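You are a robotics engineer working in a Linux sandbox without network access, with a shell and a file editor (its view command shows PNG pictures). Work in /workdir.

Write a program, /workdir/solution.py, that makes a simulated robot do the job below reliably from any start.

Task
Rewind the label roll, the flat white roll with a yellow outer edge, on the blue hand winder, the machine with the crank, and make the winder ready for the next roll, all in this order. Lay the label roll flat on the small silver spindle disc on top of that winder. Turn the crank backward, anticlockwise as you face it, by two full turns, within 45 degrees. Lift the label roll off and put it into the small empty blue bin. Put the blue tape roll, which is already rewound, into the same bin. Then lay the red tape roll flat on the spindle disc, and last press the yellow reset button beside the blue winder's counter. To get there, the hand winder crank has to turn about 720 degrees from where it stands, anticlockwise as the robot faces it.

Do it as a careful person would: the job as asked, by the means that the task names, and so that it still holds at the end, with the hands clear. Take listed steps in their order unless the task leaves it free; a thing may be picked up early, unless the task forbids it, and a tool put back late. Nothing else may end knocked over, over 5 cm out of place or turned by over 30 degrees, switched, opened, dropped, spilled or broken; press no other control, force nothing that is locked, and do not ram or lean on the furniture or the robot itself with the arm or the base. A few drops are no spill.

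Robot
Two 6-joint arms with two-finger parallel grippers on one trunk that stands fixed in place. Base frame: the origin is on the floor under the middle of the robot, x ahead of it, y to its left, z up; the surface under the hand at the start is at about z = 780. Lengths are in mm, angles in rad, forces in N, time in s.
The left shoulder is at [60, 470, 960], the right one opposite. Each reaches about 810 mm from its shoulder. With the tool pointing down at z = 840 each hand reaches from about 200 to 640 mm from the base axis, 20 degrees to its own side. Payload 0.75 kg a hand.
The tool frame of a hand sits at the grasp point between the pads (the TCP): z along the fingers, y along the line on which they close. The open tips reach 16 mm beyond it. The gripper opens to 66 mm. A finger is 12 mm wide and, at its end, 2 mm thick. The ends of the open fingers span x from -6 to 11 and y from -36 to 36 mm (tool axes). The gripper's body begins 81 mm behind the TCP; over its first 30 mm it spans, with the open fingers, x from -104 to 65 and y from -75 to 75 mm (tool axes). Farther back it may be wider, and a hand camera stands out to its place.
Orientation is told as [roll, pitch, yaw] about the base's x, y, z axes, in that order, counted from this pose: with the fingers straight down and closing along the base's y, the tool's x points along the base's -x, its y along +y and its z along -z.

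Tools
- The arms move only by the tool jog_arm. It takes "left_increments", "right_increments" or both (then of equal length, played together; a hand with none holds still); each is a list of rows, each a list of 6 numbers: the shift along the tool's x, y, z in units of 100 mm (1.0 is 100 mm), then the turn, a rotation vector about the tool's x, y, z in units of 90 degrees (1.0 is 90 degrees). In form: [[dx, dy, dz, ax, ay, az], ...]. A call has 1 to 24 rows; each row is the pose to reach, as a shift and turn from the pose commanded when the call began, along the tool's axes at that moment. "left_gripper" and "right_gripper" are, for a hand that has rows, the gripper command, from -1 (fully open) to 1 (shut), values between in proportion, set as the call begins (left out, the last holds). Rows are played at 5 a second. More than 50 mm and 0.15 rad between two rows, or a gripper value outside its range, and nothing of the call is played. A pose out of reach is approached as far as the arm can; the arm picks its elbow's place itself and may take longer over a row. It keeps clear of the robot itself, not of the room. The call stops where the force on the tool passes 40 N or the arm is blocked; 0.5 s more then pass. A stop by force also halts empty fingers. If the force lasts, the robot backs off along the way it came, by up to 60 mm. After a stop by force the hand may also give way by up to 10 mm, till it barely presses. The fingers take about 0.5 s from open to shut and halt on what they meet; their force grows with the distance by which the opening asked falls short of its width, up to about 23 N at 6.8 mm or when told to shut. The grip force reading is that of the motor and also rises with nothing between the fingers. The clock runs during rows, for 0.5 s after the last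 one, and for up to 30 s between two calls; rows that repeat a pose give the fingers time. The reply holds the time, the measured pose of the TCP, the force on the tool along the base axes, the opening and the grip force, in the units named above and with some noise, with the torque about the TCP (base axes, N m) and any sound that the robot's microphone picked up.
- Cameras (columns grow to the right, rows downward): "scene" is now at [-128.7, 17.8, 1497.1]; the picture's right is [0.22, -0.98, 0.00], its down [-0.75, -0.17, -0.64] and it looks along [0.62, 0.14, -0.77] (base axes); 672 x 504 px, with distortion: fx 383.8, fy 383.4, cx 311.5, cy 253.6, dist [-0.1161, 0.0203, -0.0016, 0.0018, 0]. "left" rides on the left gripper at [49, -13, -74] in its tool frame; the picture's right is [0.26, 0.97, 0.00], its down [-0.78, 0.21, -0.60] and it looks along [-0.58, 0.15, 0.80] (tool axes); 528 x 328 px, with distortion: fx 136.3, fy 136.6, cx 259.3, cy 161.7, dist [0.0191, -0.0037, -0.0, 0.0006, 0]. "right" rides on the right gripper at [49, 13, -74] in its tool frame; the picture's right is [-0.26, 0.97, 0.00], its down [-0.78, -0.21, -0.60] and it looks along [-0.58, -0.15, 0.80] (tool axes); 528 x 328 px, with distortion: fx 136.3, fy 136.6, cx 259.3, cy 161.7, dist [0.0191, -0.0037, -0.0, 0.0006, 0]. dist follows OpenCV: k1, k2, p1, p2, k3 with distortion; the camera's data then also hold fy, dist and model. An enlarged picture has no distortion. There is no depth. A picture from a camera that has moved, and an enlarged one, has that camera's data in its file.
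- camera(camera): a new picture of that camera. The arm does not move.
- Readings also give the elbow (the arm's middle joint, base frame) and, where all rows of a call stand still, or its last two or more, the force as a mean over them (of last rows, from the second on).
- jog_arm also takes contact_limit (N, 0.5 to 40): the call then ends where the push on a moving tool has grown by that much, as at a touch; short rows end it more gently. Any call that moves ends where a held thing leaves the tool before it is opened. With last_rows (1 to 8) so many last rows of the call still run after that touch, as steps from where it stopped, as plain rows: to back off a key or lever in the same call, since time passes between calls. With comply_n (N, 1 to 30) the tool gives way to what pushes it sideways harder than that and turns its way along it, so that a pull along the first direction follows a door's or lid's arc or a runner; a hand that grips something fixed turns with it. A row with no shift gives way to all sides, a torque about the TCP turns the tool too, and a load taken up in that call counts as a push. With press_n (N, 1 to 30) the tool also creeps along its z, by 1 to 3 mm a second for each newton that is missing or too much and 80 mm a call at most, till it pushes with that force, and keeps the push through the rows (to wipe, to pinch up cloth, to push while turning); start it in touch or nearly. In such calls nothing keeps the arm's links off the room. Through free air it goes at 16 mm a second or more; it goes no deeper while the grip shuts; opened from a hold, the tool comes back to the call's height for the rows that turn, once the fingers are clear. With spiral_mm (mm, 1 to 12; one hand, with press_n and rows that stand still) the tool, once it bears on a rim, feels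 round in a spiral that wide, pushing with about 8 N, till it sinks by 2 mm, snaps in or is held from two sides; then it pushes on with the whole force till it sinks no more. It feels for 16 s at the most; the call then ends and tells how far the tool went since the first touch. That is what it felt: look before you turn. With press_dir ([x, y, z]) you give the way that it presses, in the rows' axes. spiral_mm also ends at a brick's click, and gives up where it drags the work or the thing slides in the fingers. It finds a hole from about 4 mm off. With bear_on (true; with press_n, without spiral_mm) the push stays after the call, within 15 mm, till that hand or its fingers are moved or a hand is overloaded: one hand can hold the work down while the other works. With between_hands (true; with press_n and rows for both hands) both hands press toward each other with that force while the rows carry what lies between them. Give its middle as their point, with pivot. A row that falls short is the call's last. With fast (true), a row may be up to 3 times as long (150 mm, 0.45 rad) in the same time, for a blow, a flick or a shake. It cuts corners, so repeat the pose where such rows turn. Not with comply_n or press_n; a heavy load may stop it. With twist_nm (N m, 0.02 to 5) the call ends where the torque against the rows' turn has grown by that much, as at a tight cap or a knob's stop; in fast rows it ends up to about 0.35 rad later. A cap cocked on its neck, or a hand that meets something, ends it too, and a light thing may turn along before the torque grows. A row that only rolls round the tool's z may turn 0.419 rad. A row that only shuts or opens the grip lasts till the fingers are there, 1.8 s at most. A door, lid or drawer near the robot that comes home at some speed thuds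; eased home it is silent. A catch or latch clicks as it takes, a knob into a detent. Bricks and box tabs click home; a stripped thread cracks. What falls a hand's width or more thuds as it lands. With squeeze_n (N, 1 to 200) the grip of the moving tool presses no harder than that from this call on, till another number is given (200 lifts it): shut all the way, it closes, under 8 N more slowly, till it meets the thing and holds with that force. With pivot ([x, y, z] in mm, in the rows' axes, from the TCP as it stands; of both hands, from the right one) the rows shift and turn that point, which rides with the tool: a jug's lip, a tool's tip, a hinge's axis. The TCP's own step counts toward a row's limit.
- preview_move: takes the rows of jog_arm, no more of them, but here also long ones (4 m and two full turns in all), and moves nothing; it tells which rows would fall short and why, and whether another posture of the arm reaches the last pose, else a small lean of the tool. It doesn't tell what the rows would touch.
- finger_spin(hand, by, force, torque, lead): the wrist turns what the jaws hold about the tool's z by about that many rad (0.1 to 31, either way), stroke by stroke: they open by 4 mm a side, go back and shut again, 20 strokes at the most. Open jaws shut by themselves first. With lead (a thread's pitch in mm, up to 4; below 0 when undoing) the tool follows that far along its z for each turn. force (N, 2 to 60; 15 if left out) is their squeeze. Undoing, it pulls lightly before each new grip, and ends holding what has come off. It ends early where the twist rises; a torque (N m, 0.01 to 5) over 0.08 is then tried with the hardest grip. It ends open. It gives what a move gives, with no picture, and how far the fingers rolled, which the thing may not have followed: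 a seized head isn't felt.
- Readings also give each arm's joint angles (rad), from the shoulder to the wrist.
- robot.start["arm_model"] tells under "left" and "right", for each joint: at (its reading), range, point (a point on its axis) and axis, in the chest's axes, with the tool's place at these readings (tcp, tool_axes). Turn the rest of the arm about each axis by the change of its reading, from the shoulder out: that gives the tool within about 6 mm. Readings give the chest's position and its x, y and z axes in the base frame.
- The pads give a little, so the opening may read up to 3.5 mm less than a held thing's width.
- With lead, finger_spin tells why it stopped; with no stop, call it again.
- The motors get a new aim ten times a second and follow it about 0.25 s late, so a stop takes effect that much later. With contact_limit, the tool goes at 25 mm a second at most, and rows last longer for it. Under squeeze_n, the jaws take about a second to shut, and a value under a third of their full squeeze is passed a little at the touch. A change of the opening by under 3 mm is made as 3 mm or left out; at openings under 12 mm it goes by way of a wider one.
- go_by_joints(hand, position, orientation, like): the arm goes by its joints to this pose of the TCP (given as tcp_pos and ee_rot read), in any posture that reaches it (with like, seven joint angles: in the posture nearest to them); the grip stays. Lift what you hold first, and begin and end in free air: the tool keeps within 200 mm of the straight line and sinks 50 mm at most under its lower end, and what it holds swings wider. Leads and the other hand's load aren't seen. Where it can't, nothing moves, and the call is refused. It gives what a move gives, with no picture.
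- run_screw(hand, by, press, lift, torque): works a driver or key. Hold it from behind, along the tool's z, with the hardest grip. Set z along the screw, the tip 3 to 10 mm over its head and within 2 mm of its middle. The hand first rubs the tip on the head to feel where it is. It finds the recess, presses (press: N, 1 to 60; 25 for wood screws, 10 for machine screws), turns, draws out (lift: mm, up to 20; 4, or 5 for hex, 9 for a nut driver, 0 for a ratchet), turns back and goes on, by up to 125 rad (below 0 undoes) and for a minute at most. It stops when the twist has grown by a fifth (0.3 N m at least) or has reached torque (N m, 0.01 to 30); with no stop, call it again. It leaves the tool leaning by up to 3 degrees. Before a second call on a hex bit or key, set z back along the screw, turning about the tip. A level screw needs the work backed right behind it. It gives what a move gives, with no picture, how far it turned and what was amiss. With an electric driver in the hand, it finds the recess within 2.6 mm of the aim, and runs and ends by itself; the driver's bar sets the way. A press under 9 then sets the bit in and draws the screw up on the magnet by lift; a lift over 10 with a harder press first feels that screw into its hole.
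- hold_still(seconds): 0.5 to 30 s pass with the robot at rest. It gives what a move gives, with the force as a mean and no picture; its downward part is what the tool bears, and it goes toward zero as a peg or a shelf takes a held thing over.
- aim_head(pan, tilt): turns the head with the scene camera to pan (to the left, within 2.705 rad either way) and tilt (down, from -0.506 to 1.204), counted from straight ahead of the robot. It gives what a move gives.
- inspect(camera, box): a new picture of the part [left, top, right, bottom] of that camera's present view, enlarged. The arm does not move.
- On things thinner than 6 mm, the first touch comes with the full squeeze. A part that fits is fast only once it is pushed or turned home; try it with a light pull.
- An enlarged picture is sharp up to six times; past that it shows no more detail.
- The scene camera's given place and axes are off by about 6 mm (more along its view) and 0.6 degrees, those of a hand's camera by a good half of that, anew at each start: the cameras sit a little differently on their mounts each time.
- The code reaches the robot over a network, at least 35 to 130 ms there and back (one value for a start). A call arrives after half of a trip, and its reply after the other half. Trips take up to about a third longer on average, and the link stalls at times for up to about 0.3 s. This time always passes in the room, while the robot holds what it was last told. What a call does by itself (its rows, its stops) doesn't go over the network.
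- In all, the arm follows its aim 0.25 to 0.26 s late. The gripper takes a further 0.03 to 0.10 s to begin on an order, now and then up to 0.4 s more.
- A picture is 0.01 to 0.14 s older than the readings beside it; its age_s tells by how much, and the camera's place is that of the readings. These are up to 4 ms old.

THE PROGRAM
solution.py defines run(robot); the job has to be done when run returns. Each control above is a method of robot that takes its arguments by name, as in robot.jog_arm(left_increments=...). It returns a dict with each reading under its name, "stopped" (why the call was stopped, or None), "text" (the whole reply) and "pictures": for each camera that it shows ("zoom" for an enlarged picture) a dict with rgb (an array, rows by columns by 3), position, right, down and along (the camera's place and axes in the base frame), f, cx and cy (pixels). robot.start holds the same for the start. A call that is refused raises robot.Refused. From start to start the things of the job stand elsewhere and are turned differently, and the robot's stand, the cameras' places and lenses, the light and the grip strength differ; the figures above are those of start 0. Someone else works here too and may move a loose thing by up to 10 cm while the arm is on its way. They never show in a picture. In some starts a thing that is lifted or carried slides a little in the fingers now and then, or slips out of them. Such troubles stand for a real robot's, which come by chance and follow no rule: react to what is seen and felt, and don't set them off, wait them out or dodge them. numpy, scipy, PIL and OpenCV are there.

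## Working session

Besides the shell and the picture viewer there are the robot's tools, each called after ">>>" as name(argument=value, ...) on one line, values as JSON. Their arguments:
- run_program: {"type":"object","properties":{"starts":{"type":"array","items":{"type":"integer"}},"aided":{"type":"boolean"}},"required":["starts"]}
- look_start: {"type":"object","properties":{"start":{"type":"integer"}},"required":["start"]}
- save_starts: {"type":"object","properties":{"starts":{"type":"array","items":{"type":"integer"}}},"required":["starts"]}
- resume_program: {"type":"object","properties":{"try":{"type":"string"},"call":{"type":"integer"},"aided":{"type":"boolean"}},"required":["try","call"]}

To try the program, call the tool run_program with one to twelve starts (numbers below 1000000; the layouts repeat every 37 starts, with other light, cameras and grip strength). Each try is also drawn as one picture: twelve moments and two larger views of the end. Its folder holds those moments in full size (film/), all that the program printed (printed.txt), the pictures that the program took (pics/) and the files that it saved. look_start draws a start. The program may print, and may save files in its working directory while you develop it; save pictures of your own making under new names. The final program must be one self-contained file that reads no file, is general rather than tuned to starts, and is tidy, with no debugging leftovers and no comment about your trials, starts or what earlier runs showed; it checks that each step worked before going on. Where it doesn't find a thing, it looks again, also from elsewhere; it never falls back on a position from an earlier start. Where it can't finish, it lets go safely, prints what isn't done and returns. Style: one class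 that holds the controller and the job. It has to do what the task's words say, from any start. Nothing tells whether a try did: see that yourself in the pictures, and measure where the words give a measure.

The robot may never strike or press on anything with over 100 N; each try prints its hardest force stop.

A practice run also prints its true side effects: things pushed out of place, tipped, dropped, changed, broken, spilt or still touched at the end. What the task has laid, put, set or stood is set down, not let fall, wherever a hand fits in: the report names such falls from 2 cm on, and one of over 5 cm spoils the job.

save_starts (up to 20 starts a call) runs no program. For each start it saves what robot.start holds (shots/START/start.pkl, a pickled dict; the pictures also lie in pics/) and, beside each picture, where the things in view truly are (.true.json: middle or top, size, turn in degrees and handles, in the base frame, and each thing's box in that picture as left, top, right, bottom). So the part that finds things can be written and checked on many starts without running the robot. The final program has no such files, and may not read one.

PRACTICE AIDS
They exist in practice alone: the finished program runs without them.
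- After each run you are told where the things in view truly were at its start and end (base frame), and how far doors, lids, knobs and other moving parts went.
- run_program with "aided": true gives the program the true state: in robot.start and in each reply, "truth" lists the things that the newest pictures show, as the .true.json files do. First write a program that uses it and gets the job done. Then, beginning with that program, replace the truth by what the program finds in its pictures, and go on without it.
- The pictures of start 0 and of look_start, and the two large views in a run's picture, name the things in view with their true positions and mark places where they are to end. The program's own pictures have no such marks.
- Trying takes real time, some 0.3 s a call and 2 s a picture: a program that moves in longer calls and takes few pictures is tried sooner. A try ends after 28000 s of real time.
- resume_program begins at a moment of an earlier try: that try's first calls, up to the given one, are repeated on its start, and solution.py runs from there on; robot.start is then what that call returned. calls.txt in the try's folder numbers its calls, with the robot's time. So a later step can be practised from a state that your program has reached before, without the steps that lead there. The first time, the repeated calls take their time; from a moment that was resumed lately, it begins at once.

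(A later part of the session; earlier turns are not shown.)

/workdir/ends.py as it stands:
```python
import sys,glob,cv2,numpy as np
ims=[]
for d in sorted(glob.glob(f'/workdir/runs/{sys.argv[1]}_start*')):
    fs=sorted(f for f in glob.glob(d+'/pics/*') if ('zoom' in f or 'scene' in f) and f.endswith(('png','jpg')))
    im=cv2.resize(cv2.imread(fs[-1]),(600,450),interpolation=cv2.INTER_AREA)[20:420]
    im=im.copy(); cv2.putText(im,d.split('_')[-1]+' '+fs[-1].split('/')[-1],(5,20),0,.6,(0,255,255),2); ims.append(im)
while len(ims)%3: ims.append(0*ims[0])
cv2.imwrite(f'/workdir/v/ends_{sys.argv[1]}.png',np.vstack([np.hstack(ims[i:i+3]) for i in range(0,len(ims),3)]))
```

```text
truly, at the end (base frame, mm): tag roll middle [399.0, -41.0, 797.0], turned -143.0 degrees; hand winder spindle top [690.0, 340.0, 944.0], turned -114.0 degrees; hand winder crank middle [539.0, 342.0, 900.0], turned to -724.0 degrees (shut 0.0, open 360.0); wound bin middle [370.0, -81.0, 815.0], turned -21.0 degrees; tape roll middle [341.0, -109.0, 793.0], turned 105.0 degrees; tape roll middle [687.0, 344.0, 953.0], turned -79.0 degrees; hand winder reset button middle [566.0, 115.0, 860.0], slid to -0.0 (shut 0.0, open 6.0); wire offcut middle [349.0, 404.0, 784.0], turned 58.0 degrees; slot liner former power switch middle [564.0, -460.0, 842.0], turned to 0.0 degrees (shut 0.0, open 90.0); wire offcut middle [395.0, 269.0, 784.0], turned -1.0 degrees; coil winder start button middle [516.0, 710.0, 845.0], slid to -0.0 (shut 0.0, open 6.0); bobbin middle [386.0, 745.0, 800.0], turned 180.0 degrees; slot liner former guard middle [688.0, -505.0, 978.0], turned to -0.0 degrees (shut 0.0, open 95.0); slot liner former creasing roller middle [710.0, -500.0, 950.0], turned to 0.0 degrees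 (shut 0.0, open 360.0); coil winder reset button middle [516.0, 780.0, 845.0], slid to -0.0 (shut 0.0, open 6.0); hand winder spindle middle [690.0, 340.0, 939.0], turned to -4344.1 degrees (shut 0.0, open 360.0)
truly, parts that move: hand winder crank turns from 0 (shut) to 360 (open) degrees: -0 at the start, -724.5 to 0.1 on the way, -724 at the end; hand winder reset button slides from 0 (shut) to 6 (open) mm: -0 at the start, -0 to 6 on the way, -0 at the end; slot liner former power switch turns from 0 (shut) to 90 (open) degrees: 0 at the start, 0 to 0 on the way, 0 at the end; slot liner former guard turns from 0 (shut) to 95 (open) degrees: -0 at the start, -0 to -0 on the way, -0 at the end; coil winder start button slides from 0 (shut) to 6 (open) mm: -0 at the start, -0 to -0 on the way, -0 at the end; coil winder reset button slides from 0 (shut) to 6 (open) mm: -0 at the start, -0 to -0 on the way, -0 at the end; hand winder spindle turns from 0 (shut) to 360 (open) degrees: -0 at the start, -4347.2 to 0.5 on the way, -4344.1 at the end; slot liner former start button slides from 0 (shut) to 6 (open) mm: -0 at the start, -0 to -0 on the way, -0 at the end
The job is done.

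start 189: the program ran to its end; ended at 491 s after 345 calls; force stops 0; side effects: none; picture: runs/024_start189/film.png
truly, at the start (base frame, mm): tag roll middle [325.0, 120.0, 793.0], turned -171.0 degrees; hand winder spindle top [690.0, 390.0, 944.0], turned -90.0 degrees; hand winder crank middle [539.0, 390.0, 900.0], turned to -0.0 degrees (shut 0.0, open 360.0); wound bin middle [354.0, -65.0, 815.0], turned -180.0 degrees; tape roll middle [544.0, 76.0, 789.0], turned 57.0 degrees; tape roll middle [624.0, -53.0, 789.0], turned 84.0 degrees; hand winder reset button middle [566.0, 165.0, 860.0], slid to -0.0 (shut 0.0, open 6.0); wire offcut middle [349.0, 260.0, 784.0], turned -1.0 degrees; wire offcut middle [303.0, 395.0, 784.0], turned 58.0 degrees; wire offcut middle [434.0, 157.0, 784.0], turned -111.0 degrees; slot liner former power switch middle [564.0, -410.0, 842.0], turned to 0.0 degrees (shut 0.0, open 90.0); slot liner former guard middle [688.0, -455.0, 978.0], turned to -0.0 degrees (shut 0.0, open 95.0)
truly, at the end (base frame, mm): tag roll middle [340.0, -110.0, 797.0], turned -69.0 degrees; hand winder spindle top [690.0, 390.0, 944.0], turned -37.0 degrees; hand winder crank middle [539.0, 385.0, 899.0], turned to -711.2 degrees (shut 0.0, open 360.0); wound bin middle [353.0, -65.0, 815.0], turned 179.0 degrees; tape roll middle [374.0, -30.0, 793.0], turned -7.0 degrees; tape roll middle [687.0, 392.0, 953.0], turned -168.0 degrees; hand winder reset button middle [566.0, 165.0, 860.0], slid to -0.0 (shut 0.0, open 6.0); wire offcut middle [303.0, 395.0, 784.0], turned 58.0 degrees; slot liner former power switch middle [564.0, -410.0, 842.0], turned to 0.0 degrees (shut 0.0, open 90.0); wire offcut middle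 [349.0, 260.0, 784.0], turned -1.0 degrees; coil winder start button middle [516.0, 760.0, 845.0], slid to -0.0 (shut 0.0, open 6.0); bobbin middle [386.0, 795.0, 800.0], turned 180.0 degrees; slot liner former guard middle [688.0, -455.0, 978.0], turned to -0.0 degrees (shut 0.0, open 95.0); slot liner former creasing roller middle [710.0, -450.0, 950.0], turned to 0.0 degrees (shut 0.0, open 360.0); hand winder spindle middle [690.0, 390.0, 939.0], turned to -4266.9 degrees (shut 0.0, open 360.0); slot lining bench first drawer middle [467.0, -590.0, 627.0], slid to 0.0 (shut 0.0, open 340.0)
truly, parts that move: hand winder crank turns from 0 (shut) to 360 (open) degrees: -0 at the start, -711.5 to -0 on the way, -711.2 at the end; hand winder reset button slides from 0 (shut) to 6 (open) mm: -0 at the start, -0 to 6 on the way, -0 at the end; slot liner former power switch turns from 0 (shut) to 90 (open) degrees: 0 at the start, 0 to 0 on the way, 0 at the end; slot liner former guard turns from 0 (shut) to 95 (open) degrees: -0 at the start, -0 to -0 on the way, -0 at the end; coil winder start button slides from 0 (shut) to 6 (open) mm: -0 at the start, -0 to -0 on the way, -0 at the end; hand winder spindle turns from 0 (shut) to 360 (open) degrees: -0 at the start, -4269.2 to -0 on the way, -4266.9 at the end; coil winder reset button slides from 0 (shut) to 6 (open) mm: -0 at the start, -0 to -0 on the way, -0 at the end; hand winder spindle turns from 0 (shut) to 360 (open) degrees: -0 at the start, -0 to -0 on the way, -0 at the end
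The job is done.

start 204: the program ran to its end; ended at 519 s after 338 calls; force stops 0; side effects: none; picture: runs/024_start204/film.png
truly, at the start (base frame, mm): tag roll middle [311.0, 109.0, 793.0], turned -167.0 degrees; hand winder spindle top [690.0, 390.0, 944.0], turned -90.0 degrees; hand winder crank middle [539.0, 390.0, 900.0], turned to -0.0 degrees (shut 0.0, open 360.0); wound bin middle [357.0, -65.0, 815.0], turned -180.0 degrees; tape roll middle [497.0, 28.0, 789.0], turned 22.0 degrees; tape roll middle [614.0, -108.0, 789.0], turned 88.0 degrees; hand winder reset button middle [566.0, 165.0, 860.0], slid to -0.0 (shut 0.0, open 6.0); wire offcut middle [306.0, 395.0, 784.0], turned 58.0 degrees; wire offcut middle [352.0, 260.0, 784.0], turned -1.0 degrees; hand winder spindle middle [690.0, 390.0, 939.0], turned to -0.0 degrees (shut 0.0, open 360.0); slot liner former power switch middle [564.0, -410.0, 842.0], turned to 0.0 degrees (shut 0.0, open 90.0); slot liner former guard middle [688.0, -455.0, 978.0], turned to -0.0 degrees (shut 0.0, open 95.0); wire offcut middle [437.0, 157.0, 784.0], turned -111.0 degrees
truly, at the end (base frame, mm): tag roll middle [345.0, -115.0, 797.0], turned -114.0 degrees; hand winder spindle top [690.0, 390.0, 944.0], turned -78.0 degrees; hand winder crank middle [539.0, 389.0, 900.0], turned to -718.0 degrees (shut 0.0, open 360.0); wound bin middle [357.0, -66.0, 815.0], turned 180.0 degrees; tape roll middle [336.0, -29.0, 793.0], turned -28.0 degrees; tape roll middle [688.0, 394.0, 953.0], turned 151.0 degrees; hand winder reset button middle [566.0, 165.0, 860.0], slid to -0.0 (shut 0.0, open 6.0); wire offcut middle [306.0, 395.0, 784.0], turned 58.0 degrees; slot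 liner former power switch middle [564.0, -410.0, 842.0], turned to 0.0 degrees (shut 0.0, open 90.0); wire offcut middle [352.0, 260.0, 784.0], turned -1.0 degrees; bobbin middle [386.0, 795.0, 800.0], turned 180.0 degrees; coil winder start button middle [516.0, 760.0, 845.0], slid to -0.0 (shut 0.0, open 6.0); slot liner former guard middle [688.0, -455.0, 978.0], turned to -0.0 degrees (shut 0.0, open 95.0); slot liner former creasing roller middle [710.0, -450.0, 950.0], turned to 0.0 degrees (shut 0.0, open 360.0); hand winder spindle middle [690.0, 390.0, 939.0], turned to -4308.3 degrees (shut 0.0, open 360.0); slot lining bench first drawer middle [467.0, -590.0, 627.0], slid to 0.0 (shut 0.0, open 340.0)
truly, parts that move: hand winder crank turns from 0 (shut) to 360 (open) degrees: -0 at the start, -718 to 0.4 on the way, -718 at the end; hand winder reset button slides from 0 (shut) to 6 (open) mm: -0 at the start, -0 to 6 on the way, -0 at the end; hand winder spindle turns from 0 (shut) to 360 (open) degrees: -0 at the start, -4308.3 to 2.5 on the way, -4308.3 at the end; slot liner former power switch turns from 0 (shut) to 90 (open) degrees: 0 at the start, 0 to 0 on the way, 0 at the end; slot liner former guard turns from 0 (shut) to 95 (open) degrees: -0 at the start, -0 to -0 on the way, -0 at the end; coil winder start button slides from 0 (shut) to 6 (open) mm: -0 at the start, -0 to -0 on the way, -0 at the end; coil winder reset button slides from 0 (shut) to 6 (open) mm: -0 at the start, -0 to -0 on the way, -0 at the end; slot liner former start button slides from 0 (shut) to 6 (open) mm: -0 at the start, -0 to -0 on the way, -0 at the end
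The job is done.

start 213: the program ran to its end; ended at 531 s after 380 calls; force stops 0; side effects: none; picture: runs/024_start213/film.png
truly, at the start (base frame, mm): tag roll middle [370.0, 84.0, 793.0], turned -180.0 degrees; hand winder spindle top [690.0, 340.0, 944.0], turned -90.0 degrees; hand winder crank middle [539.0, 340.0, 900.0], turned to -0.0 degrees (shut 0.0, open 360.0); wound bin middle [367.0, -100.0, 815.0], turned -12.0 degrees; tape roll middle [543.0, 17.0, 789.0], turned -118.0 degrees; tape roll middle [659.0, -108.0, 789.0], turned -93.0 degrees; hand winder reset button middle [566.0, 115.0, 860.0], slid to -0.0 (shut 0.0, open 6.0); wire offcut middle [395.0, 254.0, 784.0], turned -1.0 degrees; slot liner former power switch middle [564.0, -460.0, 842.0], turned to 0.0 degrees (shut 0.0, open 90.0); slot liner former guard middle [688.0, -505.0, 978.0], turned to -0.0 degrees (shut 0.0, open 95.0); wire offcut middle [349.0, 389.0, 784.0], turned 58.0 degrees; wire offcut middle [480.0, 151.0, 784.0], turned -111.0 degrees
truly, at the end (base frame, mm): tag roll middle [389.0, -56.0, 797.0], turned -132.0 degrees; hand winder spindle top [690.0, 340.0, 944.0], turned -120.0 degrees; hand winder crank middle [539.0, 343.0, 900.0], turned to -725.0 degrees (shut 0.0, open 360.0); wound bin middle [365.0, -100.0, 815.0], turned -13.0 degrees; tape roll middle [341.0, -128.0, 793.0], turned -83.0 degrees; tape roll middle [688.0, 343.0, 953.0], turned -22.0 degrees; hand winder reset button middle [566.0, 115.0, 860.0], slid to -0.0 (shut 0.0, open 6.0); wire offcut middle [349.0, 389.0, 784.0], turned 58.0 degrees; slot liner former power switch middle [564.0, -460.0, 842.0], turned to 0.0 degrees (shut 0.0, open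 90.0); coil winder start button middle [516.0, 710.0, 845.0], slid to -0.0 (shut 0.0, open 6.0); bobbin middle [386.0, 745.0, 800.0], turned 180.0 degrees; wire offcut middle [395.0, 254.0, 784.0], turned -1.0 degrees; coil winder reset button middle [516.0, 780.0, 845.0], slid to -0.0 (shut 0.0, open 6.0); slot liner former guard middle [688.0, -505.0, 978.0], turned to -0.0 degrees (shut 0.0, open 95.0); bobbin middle [378.0, 830.0, 800.0], turned -154.0 degrees; slot liner former creasing roller middle [710.0, -500.0, 950.0], turned to 0.0 degrees (shut 0.0, open 360.0)
truly, parts that move: hand winder crank turns from 0 (shut) to 360 (open) degrees: -0 at the start, -725 to -0 on the way, -725 at the end; hand winder reset button slides from 0 (shut) to 6 (open) mm: -0 at the start, -0 to 6 on the way, -0 at the end; slot liner former power switch turns from 0 (shut) to 90 (open) degrees: 0 at the start, 0 to 0 on the way, 0 at the end; slot liner former guard turns from 0 (shut) to 95 (open) degrees: -0 at the start, -0 to -0 on the way, -0 at the end; coil winder start button slides from 0 (shut) to 6 (open) mm: -0 at the start, -0 to -0 on the way, -0 at the end; coil winder reset button slides from 0 (shut) to 6 (open) mm: -0 at the start, -0 to -0 on the way, -0 at the end; hand winder spindle turns from 0 (shut) to 360 (open) degrees: -0 at the start, -4349.8 to -0 on the way, -4349.8 at the end; slot liner former creasing roller turns from 0 (shut) to 360 (open) degrees: 0 at the start, 0 to 0 on the way, 0 at the end
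The job is done.

start 229: the program ran to its end; ended at 579 s after 405 calls; force stops 0; side effects: none; picture: runs/024_start229/film.png
truly, at the start (base frame, mm): tag roll middle [332.0, 14.0, 793.0], turned 136.0 degrees; hand winder spindle top [690.0, 290.0, 944.0], turned -90.0 degrees; hand winder crank middle [539.0, 290.0, 900.0], turned to -0.0 degrees (shut 0.0, open 360.0); wound bin middle [360.0, -165.0, 815.0], turned -180.0 degrees; tape roll middle [506.0, -65.0, 789.0], turned 8.0 degrees; tape roll middle [583.0, -190.0, 789.0], turned -24.0 degrees; hand winder reset button middle [566.0, 65.0, 860.0], slid to -0.0 (shut 0.0, open 6.0); wire offcut middle [355.0, 160.0, 784.0], turned -1.0 degrees; wire offcut middle [309.0, 295.0, 784.0], turned 58.0 degrees; wire offcut middle [440.0, 57.0, 784.0], turned -111.0 degrees; slot liner former power switch middle [564.0, -510.0, 842.0], turned to 0.0 degrees (shut 0.0, open 90.0); slot liner former guard middle [688.0, -555.0, 978.0], turned to -0.0 degrees (shut 0.0, open 95.0)
truly, at the end (base frame, mm): tag roll middle [373.0, -208.0, 797.0], turned 18.0 degrees; hand winder spindle top [690.0, 290.0, 944.0], turned -67.0 degrees; hand winder crank middle [539.0, 288.0, 900.0], turned to -716.2 degrees (shut 0.0, open 360.0); wound bin middle [360.0, -163.0, 815.0], turned 180.0 degrees; tape roll middle [345.0, -127.0, 793.0], turned 32.0 degrees; tape roll middle [691.0, 284.0, 953.0], turned -15.0 degrees; hand winder reset button middle [566.0, 65.0, 860.0], slid to -0.0 (shut 0.0, open 6.0); bobbin middle [386.0, 695.0, 800.0], turned 180.0 degrees; slot liner former power switch middle [564.0, -510.0, 842.0], turned to 0.0 degrees (shut 0.0, open 90.0); coil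 winder start button middle [516.0, 660.0, 845.0], slid to -0.0 (shut 0.0, open 6.0); wire offcut middle [309.0, 295.0, 784.0], turned 58.0 degrees; bobbin middle [378.0, 780.0, 800.0], turned -154.0 degrees; slot liner former guard middle [688.0, -555.0, 978.0], turned to -0.0 degrees (shut 0.0, open 95.0); slot liner former creasing roller middle [710.0, -550.0, 950.0], turned to 0.0 degrees (shut 0.0, open 360.0); wire offcut middle [355.0, 160.0, 784.0], turned -1.0 degrees; bobbin middle [391.0, 865.0, 800.0], turned -143.0 degrees
truly, parts that move: hand winder crank turns from 0 (shut) to 360 (open) degrees: -0 at the start, -716.8 to -0 on the way, -716.2 at the end; hand winder reset button slides from 0 (shut) to 6 (open) mm: -0 at the start, -0 to 6 on the way, -0 at the end; slot liner former power switch turns from 0 (shut) to 90 (open) degrees: 0 at the start, 0 to 0 on the way, 0 at the end; slot liner former guard turns from 0 (shut) to 95 (open) degrees: -0 at the start, -0 to -0 on the way, -0 at the end; coil winder start button slides from 0 (shut) to 6 (open) mm: -0 at the start, -0 to -0 on the way, -0 at the end; coil winder reset button slides from 0 (shut) to 6 (open) mm: -0 at the start, -0 to -0 on the way, -0 at the end; hand winder spindle turns from 0 (shut) to 360 (open) degrees: -0 at the start, -4300.6 to -0 on the way, -4297.3 at the end; slot liner former creasing roller turns from 0 (shut) to 360 (open) degrees: 0 at the start, 0 to 0 on the way, 0 at the end
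A step went wrong: the red tape roll has swung round in the fingers
The job is done.

start 244: the program ran to its end; ended at 593 s after 411 calls; force stops 0; side effects: none; picture: runs/024_start244/film.png
truly, at the start (base frame, mm): tag roll middle [330.0, 25.0, 793.0], turned 100.0 degrees; hand winder spindle top [690.0, 290.0, 944.0], turned -90.0 degrees; hand winder crank middle [539.0, 290.0, 900.0], turned to -0.0 degrees (shut 0.0, open 360.0); wound bin middle [374.0, -165.0, 815.0], turned -180.0 degrees; tape roll middle [524.0, -85.0, 789.0], turned 83.0 degrees; tape roll middle [549.0, -211.0, 789.0], turned 99.0 degrees; hand winder reset button middle [566.0, 65.0, 860.0], slid to -0.0 (shut 0.0, open 6.0); wire offcut middle [369.0, 160.0, 784.0], turned -1.0 degrees; wire offcut middle [323.0, 295.0, 784.0], turned 58.0 degrees; wire offcut middle [454.0, 57.0, 784.0], turned -111.0 degrees; hand winder spindle middle [690.0, 290.0, 939.0], turned to -0.0 degrees (shut 0.0, open 360.0)
truly, at the end (base frame, mm): tag roll middle [392.0, -211.0, 797.0], turned 120.0 degrees; hand winder spindle top [690.0, 290.0, 944.0], turned -23.0 degrees; hand winder crank middle [539.0, 283.0, 899.0], turned to -708.9 degrees (shut 0.0, open 360.0); wound bin middle [377.0, -167.0, 815.0], turned -179.0 degrees; tape roll middle [359.0, -129.0, 793.0], turned 107.0 degrees; tape roll middle [686.0, 289.0, 953.0], turned 130.0 degrees; hand winder reset button middle [566.0, 65.0, 860.0], slid to -0.0 (shut 0.0, open 6.0); slot liner former power switch middle [564.0, -510.0, 842.0], turned to 0.0 degrees (shut 0.0, open 90.0); wire offcut middle [323.0, 295.0, 784.0], turned 58.0 degrees; bobbin middle [386.0, 695.0, 800.0],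 turned 180.0 degrees; coil winder start button middle [516.0, 660.0, 845.0], slid to -0.0 (shut 0.0, open 6.0); slot liner former guard middle [688.0, -555.0, 978.0], turned to -0.0 degrees (shut 0.0, open 95.0); bobbin middle [378.0, 780.0, 800.0], turned -154.0 degrees; slot liner former creasing roller middle [710.0, -550.0, 950.0], turned to 0.0 degrees (shut 0.0, open 360.0); wire offcut middle [369.0, 160.0, 784.0], turned -1.0 degrees; hand winder spindle middle [690.0, 290.0, 939.0], turned to -4253.2 degrees (shut 0.0, open 360.0)
truly, parts that move: hand winder crank turns from 0 (shut) to 360 (open) degrees: -0 at the start, -708.9 to 0.1 on the way, -708.9 at the end; hand winder reset button slides from 0 (shut) to 6 (open) mm: -0 at the start, -0 to 6 on the way, -0 at the end; hand winder spindle turns from 0 (shut) to 360 (open) degrees: -0 at the start, -4253.2 to 0.7 on the way, -4253.2 at the end; coil winder start button slides from 0 (shut) to 6 (open) mm: -0 at the start, -0 to -0 on the way, -0 at the end; coil winder reset button slides from 0 (shut) to 6 (open) mm: -0 at the start, -0 to -0 on the way, -0 at the end; slot liner former power switch turns from 0 (shut) to 90 (open) degrees: 0 at the start, 0 to 0 on the way, 0 at the end; slot liner former guard turns from 0 (shut) to 95 (open) degrees: -0 at the start, -0 to -0 on the way, -0 at the end; slot liner former creasing roller turns from 0 (shut) to 360 (open) degrees: 0 at the start, 0 to 0 on the way, 0 at the end
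A step went wrong: stopped in row 4 (left hand): the held thing left the tool; the commanded pose is now the measured one
The job is done.

start 271: the program ran to its end; ended at 641 s after 444 calls; force stops 0; side effects: none; picture: runs/024_start271/film.png
truly, at the start (base frame, mm): tag roll middle [317.0, 82.0, 793.0], turned -103.0 degrees; hand winder spindle top [690.0, 340.0, 944.0], turned -90.0 degrees; hand winder crank middle [539.0, 340.0, 900.0], turned to -0.0 degrees (shut 0.0, open 360.0); wound bin middle [394.0, -121.0, 815.0], turned 90.0 degrees; tape roll middle [548.0, -18.0, 789.0], turned -90.0 degrees; tape roll middle [569.0, -126.0, 789.0], turned -57.0 degrees; hand winder reset button middle [566.0, 115.0, 860.0], slid to -0.0 (shut 0.0, open 6.0); slot liner former power switch middle [564.0, -460.0, 842.0], turned to 0.0 degrees (shut 0.0, open 90.0); wire offcut middle [415.0, 210.0, 784.0], turned -1.0 degrees; wire offcut middle [369.0, 345.0, 784.0], turned 58.0 degrees; slot liner former guard middle [688.0, -505.0, 978.0], turned to -0.0 degrees (shut 0.0, open 95.0)
truly, at the end (base frame, mm): tag roll middle [351.0, -103.0, 797.0], turned -48.0 degrees; hand winder spindle top [690.0, 340.0, 944.0], turned -82.0 degrees; hand winder crank middle [539.0, 339.0, 900.0], turned to -718.7 degrees (shut 0.0, open 360.0); wound bin middle [393.0, -118.0, 815.0], turned 89.0 degrees; tape roll middle [431.0, -136.0, 793.0], turned -163.0 degrees; tape roll middle [689.0, 337.0, 953.0], turned -75.0 degrees; hand winder reset button middle [566.0, 115.0, 860.0], slid to -0.0 (shut 0.0, open 6.0); wire offcut middle [369.0, 345.0, 784.0], turned 58.0 degrees; slot liner former power switch middle [564.0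, -460.0, 842.0], turned to 0.0 degrees (shut 0.0, open 90.0); coil winder start button middle [516.0, 710.0, 845.0], slid to -0.0 (shut 0.0, open 6.0); bobbin middle [386.0, 745.0, 800.0], turned 180.0 degrees; slot liner former guard middle [688.0, -505.0, 978.0], turned to -0.0 degrees (shut 0.0, open 95.0); wire offcut middle [415.0, 210.0, 784.0], turned -1.0 degrees; coil winder reset button middle [516.0, 780.0, 845.0], slid to -0.0 (shut 0.0, open 6.0); slot liner former creasing roller middle [710.0, -500.0, 950.0], turned to 0.0 degrees (shut 0.0, open 360.0); hand winder spindle middle [690.0, 340.0, 939.0], turned to -4312.5 degrees (shut 0.0, open 360.0)
truly, parts that move: hand winder crank turns from 0 (shut) to 360 (open) degrees: -0 at the start, -718.9 to -0 on the way, -718.7 at the end; hand winder reset button slides from 0 (shut) to 6 (open) mm: -0 at the start, -0 to 6 on the way, -0 at the end; slot liner former power switch turns from 0 (shut) to 90 (open) degrees: 0 at the start, 0 to 0 on the way, 0 at the end; slot liner former guard turns from 0 (shut) to 95 (open) degrees: -0 at the start, -0 to -0 on the way, -0 at the end; coil winder start button slides from 0 (shut) to 6 (open) mm: -0 at the start, -0 to -0 on the way, -0 at the end; coil winder reset button slides from 0 (shut) to 6 (open) mm: -0 at the start, -0 to -0 on the way, -0 at the end; hand winder spindle turns from 0 (shut) to 360 (open) degrees: -0 at the start, -4313.4 to -0 on the way, -4312.5 at the end; slot liner former start button slides from 0 (shut) to 6 (open) mm: -0 at the start, -0 to -0 on the way, -0 at the end
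A step went wrong: the blue tape roll has been moved
The job is done.

start 301: the program ran to its end; ended at 581 s after 376 calls; force stops 0; side effects: none; picture: runs/024_start301/film.png
truly, at the start (base frame, mm): tag roll middle [320.0, -10.0, 793.0], turned -180.0 degrees; hand winder spindle top [690.0, 290.0, 944.0], turned -90.0 degrees; hand winder crank middle [539.0, 290.0, 900.0], turned to -0.0 degrees (shut 0.0, open 360.0); wound bin middle [350.0, -165.0, 815.0], turned -180.0 degrees; tape roll middle [516.0, -55.0, 789.0], turned 75.0 degrees; tape roll middle [556.0, -212.0, 789.0], turned 158.0 degrees; hand winder reset button middle [566.0, 65.0, 860.0], slid to -0.0 (shut 0.0, open 6.0); wire offcut middle [345.0, 160.0, 784.0], turned -1.0 degrees; wire offcut middle [299.0, 295.0, 784.0], turned 58.0 degrees; wire offcut middle [430.0, 57.0, 784.0], turned -111.0 degrees; slot liner former power switch middle [564.0, -510.0, 842.0], turned to 0.0 degrees (shut 0.0, open 90.0); slot liner former guard middle [688.0, -555.0, 978.0], turned to -0.0 degrees (shut 0.0, open 95.0); hand winder spindle middle [690.0, 290.0, 939.0], turned to -0.0 degrees (shut 0.0, open 360.0)
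truly, at the end (base frame, mm): tag roll middle [364.0, -209.0, 797.0], turned 146.0 degrees; hand winder spindle top [690.0, 290.0, 944.0], turned -105.0 degrees; hand winder crank middle [539.0, 291.0, 900.0], turned to -722.5 degrees (shut 0.0, open 360.0); wound bin middle [350.0, -162.0, 815.0], turned 180.0 degrees; tape roll middle [335.0, -127.0, 793.0], turned 119.0 degrees; tape roll middle [687.0, 289.0, 953.0], turned -155.0 degrees; hand winder reset button middle [566.0, 65.0, 860.0], slid to -0.0 (shut 0.0, open 6.0); bobbin middle [386.0, 695.0, 800.0], turned 180.0 degrees; slot liner former power switch middle [564.0, -510.0, 842.0], turned to 0.0 degrees (shut 0.0, open 90.0); wire offcut middle [299.0, 295.0, 784.0], turned 58.0 degrees; bobbin middle [378.0, 780.0, 800.0], turned -154.0 degrees; slot liner former guard middle [688.0, -555.0, 978.0], turned to -0.0 degrees (shut 0.0, open 95.0); slot liner former creasing roller middle [710.0, -550.0, 950.0], turned to 0.0 degrees (shut 0.0, open 360.0); bobbin middle [391.0, 865.0, 800.0], turned -143.0 degrees; wire offcut middle [345.0, 160.0, 784.0], turned -1.0 degrees; hand winder spindle middle [690.0, 290.0, 939.0], turned to -4334.7 degrees (shut 0.0, open 360.0)
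truly, parts that move: hand winder crank turns from 0 (shut) to 360 (open) degrees: -0 at the start, -722.5 to 0.1 on the way, -722.5 at the end; hand winder reset button slides from 0 (shut) to 6 (open) mm: -0 at the start, -0 to 6 on the way, -0 at the end; slot liner former power switch turns from 0 (shut) to 90 (open) degrees: 0 at the start, 0 to 0 on the way, 0 at the end; slot liner former guard turns from 0 (shut) to 95 (open) degrees: -0 at the start, -0 to -0 on the way, -0 at the end; hand winder spindle turns from 0 (shut) to 360 (open) degrees: -0 at the start, -4334.7 to 0.6 on the way, -4334.7 at the end; coil winder start button slides from 0 (shut) to 6 (open) mm: -0 at the start, -0 to -0 on the way, -0 at the end; coil winder reset button slides from 0 (shut) to 6 (open) mm: -0 at the start, -0 to -0 on the way, -0 at the end; hand winder spindle turns from 0 (shut) to 360 (open) degrees: -0 at the start, -0 to -0 on the way, -0 at the end
The job is done.

start 330: the program ran to its end; ended at 488 s after 335 calls; force stops 1, the hardest at 40 N; side effects: none; picture: runs/024_start330/film.png
truly, at the start (base frame, mm): tag roll middle [317.0, 131.0, 793.0], turned -146.0 degrees; hand winder spindle top [690.0, 390.0, 944.0], turned -90.0 degrees; hand winder crank middle [539.0, 390.0, 900.0], turned to -0.0 degrees (shut 0.0, open 360.0); wound bin middle [371.0, -65.0, 815.0], turned -180.0 degrees; tape roll middle [539.0, 132.0, 789.0], turned 166.0 degrees; tape roll middle [630.0, -95.0, 789.0], turned 177.0 degrees; hand winder reset button middle [566.0, 165.0, 860.0], slid to -0.0 (shut 0.0, open 6.0); wire offcut middle [366.0, 260.0, 784.0], turned -1.0 degrees; wire offcut middle [320.0, 395.0, 784.0],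 turned 58.0 degrees; wire offcut middle [451.0, 157.0, 784.0], turned -111.0 degrees; slot liner former power switch middle [564.0, -410.0, 842.0], turned to 0.0 degrees (shut 0.0, open 90.0); slot liner former guard middle [688.0, -455.0, 978.0], turned to -0.0 degrees (shut 0.0, open 95.0); hand winder spindle middle [690.0, 390.0, 939.0], turned to -0.0 degrees (shut 0.0, open 360.0)
truly, at the end (base frame, mm): tag roll middle [360.0, -113.0, 797.0], turned -25.0 degrees; hand winder spindle top [690.0, 390.0, 944.0], turned -32.0 degrees; hand winder crank middle [539.0, 384.0, 899.0], turned to -710.4 degrees (shut 0.0, open 360.0); wound bin middle [371.0, -65.0, 815.0], turned 180.0 degrees; tape roll middle [395.0, -29.0, 793.0], turned 70.0 degrees; tape roll middle [690.0, 396.0, 953.0], turned -90.0 degrees; hand winder reset button middle [566.0, 165.0, 860.0], slid to -0.0 (shut 0.0, open 6.0); wire offcut middle [320.0, 395.0, 784.0], turned 58.0 degrees; slot liner former power switch middle [564.0, -410.0, 842.0], turned to 0.0 degrees (shut 0.0, open 90.0); wire offcut middle [366.0, 260.0, 784.0], turned -1.0 degrees; coil winder start button middle [516.0, 760.0, 845.0], slid to -0.0 (shut 0.0, open 6.0); bobbin middle [386.0, 795.0, 800.0], turned 180.0 degrees; slot liner former guard middle [688.0, -455.0, 978.0], turned to -0.0 degrees (shut 0.0, open 95.0); hand winder spindle middle [690.0, 390.0, 939.0], turned to -4262.3 degrees (shut 0.0, open 360.0); slot liner former creasing roller middle [710.0, -450.0, 950.0], turned to 0.0 degrees (shut 0.0, open 360.0); slot lining bench first drawer middle [467.0, -590.0, 627.0], slid to 0.0 (shut 0.0, open 340.0)
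truly, parts that move: hand winder crank turns from 0 (shut) to 360 (open) degrees: -0 at the start, -710.4 to -0 on the way, -710.4 at the end; hand winder reset button slides from 0 (shut) to 6 (open) mm: -0 at the start, -0 to 6 on the way, -0 at the end; slot liner former power switch turns from 0 (shut) to 90 (open) degrees: 0 at the start, 0 to 0 on the way, 0 at the end; slot liner former guard turns from 0 (shut) to 95 (open) degrees: -0 at the start, -0 to -0 on the way, -0 at the end; hand winder spindle turns from 0 (shut) to 360 (open) degrees: -0 at the start, -4262.3 to -0 on the way, -4262.3 at the end; coil winder start button slides from 0 (shut) to 6 (open) mm: -0 at the start, -0 to -0 on the way, -0 at the end; coil winder reset button slides from 0 (shut) to 6 (open) mm: -0 at the start, -0 to -0 on the way, -0 at the end; slot liner former start button slides from 0 (shut) to 6 (open) mm: -0 at the start, -0 to -0 on the way, -0 at the end
The job is done.
```

```bash
cd /workdir && python3 ends.py 024 && ls v/ends_024.png && cmp job.py solution.py && echo same
```

```text
v/ends_024.png
same
```

View /workdir/v/ends_024.png

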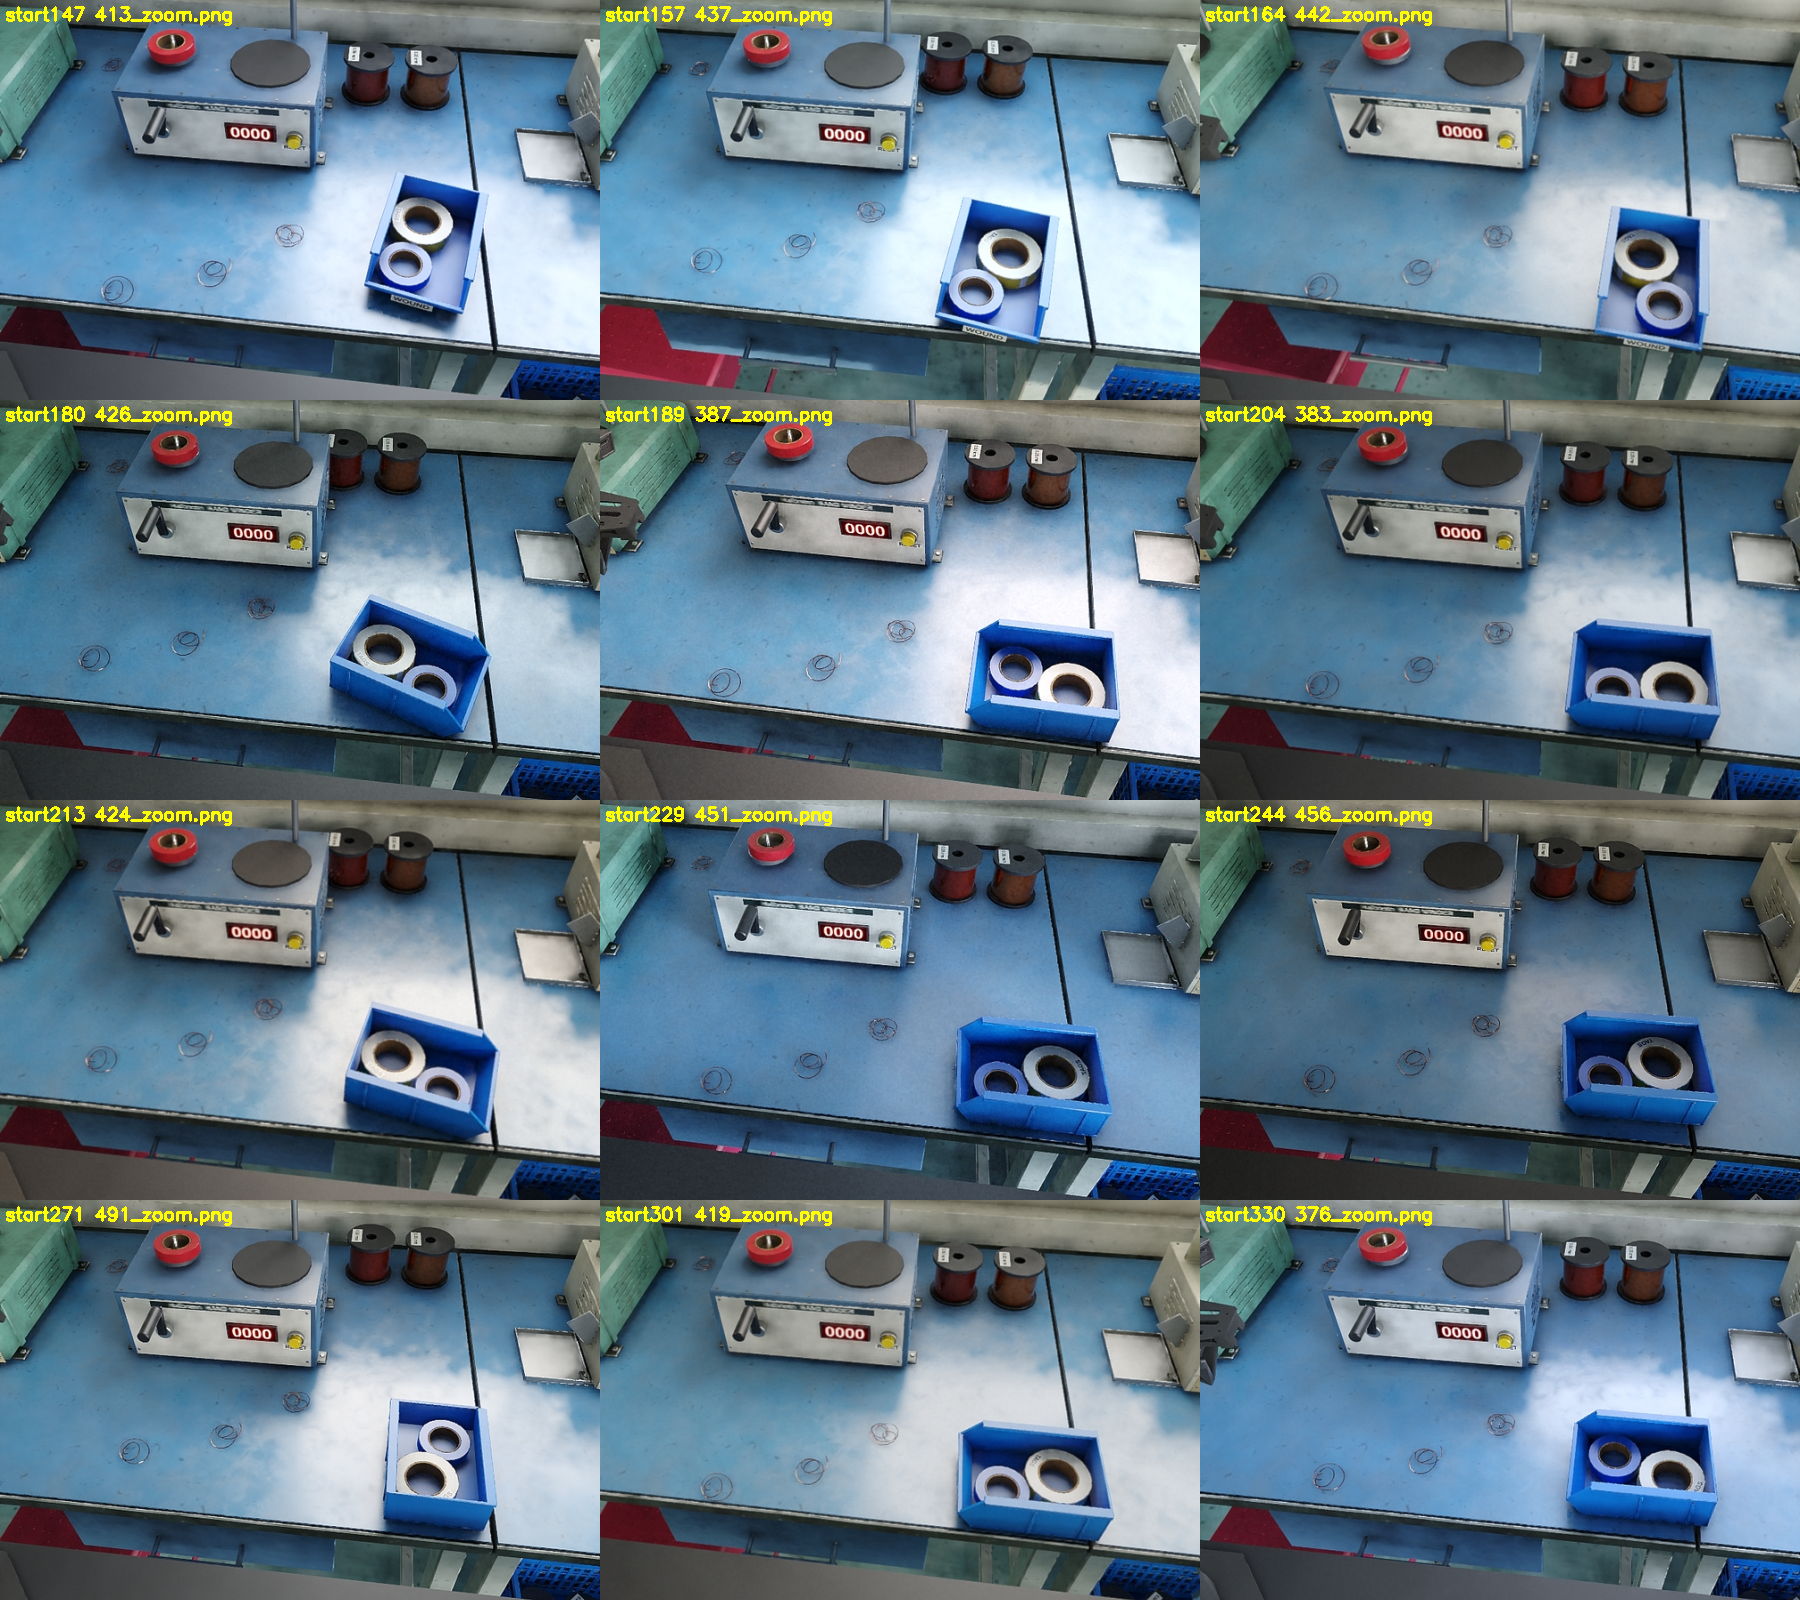

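```bash
cd /workdir && ls runs/024_start164 && for s in 164 180 330 244; do echo "== $s ($(wc -l < runs/024_start$s/calls.txt) lines)"; grep -nE -i 'stop|click|thud|left the tool' runs/024_start$s/calls.txt | cut -c1-220; done; tail -14 runs/024_start330/calls.txt | cut -c1-200; grep -nE 'open\(|pickle|import |sys\.|truth|TODO' solution.py; awk 'length>100' solution.py | wc -l; grep -n 'print(' solution.py
```

```text
calls.txt
film
film.png
pics
printed.txt
solution.py
== 164 (395 lines)
== 180 (382 lines)
== 330 (335 lines)
== 244 (411 lines)
322 474.4 s jog_arm
323 475.3 s jog_arm
324 476.1 s jog_arm
325 476.8 s jog_arm
326 477.6 s jog_arm
327 478.3 s jog_arm
328 479.1 s jog_arm
329 479.8 s jog_arm
330 480.5 s jog_arm
331 481.7 s jog_arm
332 483.4 s jog_arm
333 487.6 s jog_arm
334 488.4 s go_by_joints
335 488.4 s inspect
6:from collections import namedtuple
7:from functools import partial
9:import cv2
10:import numpy as np
11:from scipy.spatial.transform import Rotation
0
1666:                print(f"A step went wrong: {why}")
1694:            print("Not done: " + "; ".join(title for title, _ in steps) + ".")
1696:            print("The job is done.")
```

View /workdir/runs/024_start164/film.png

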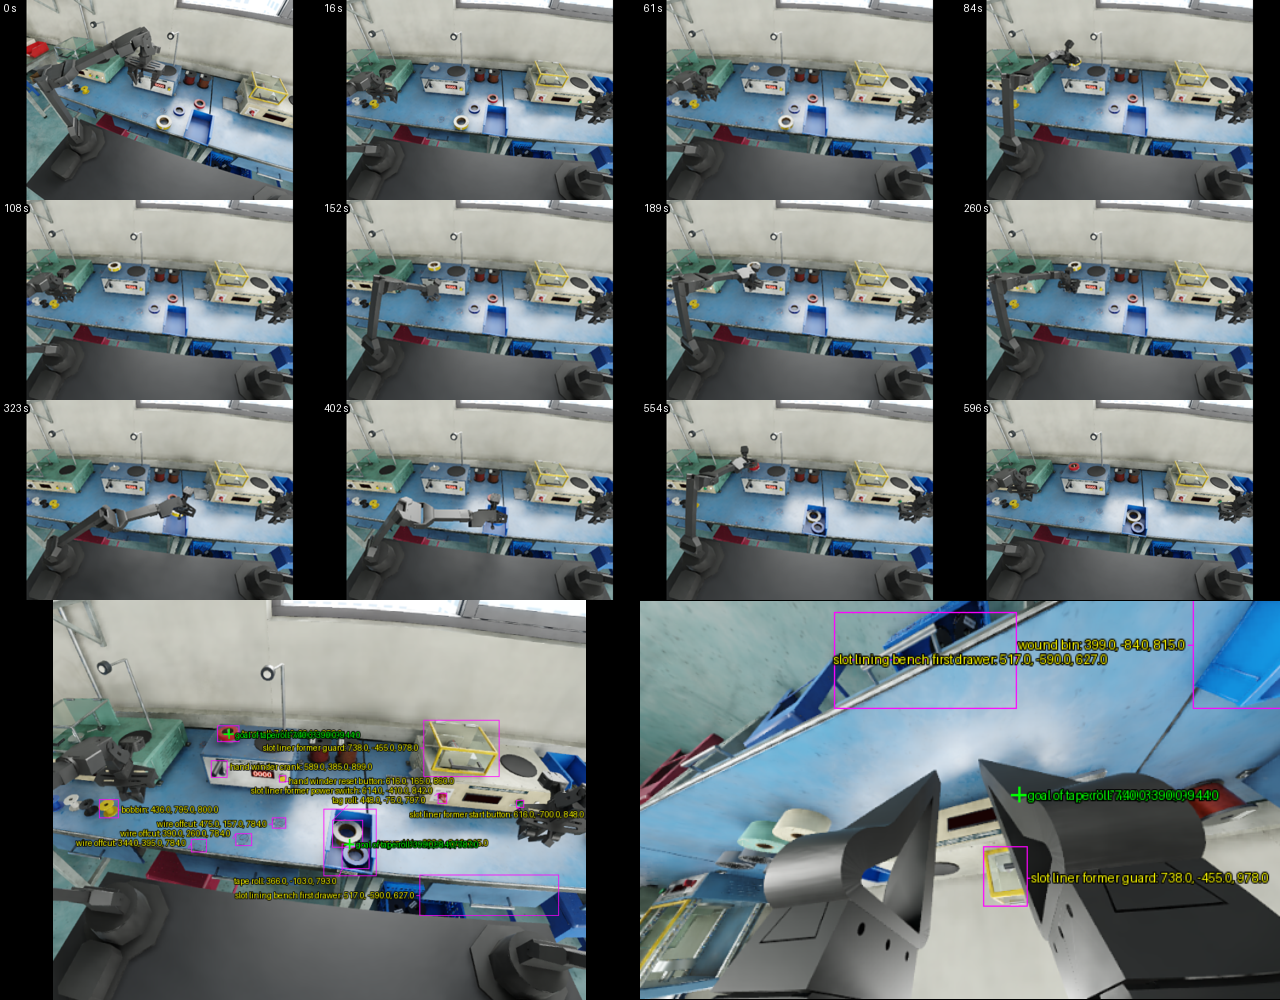

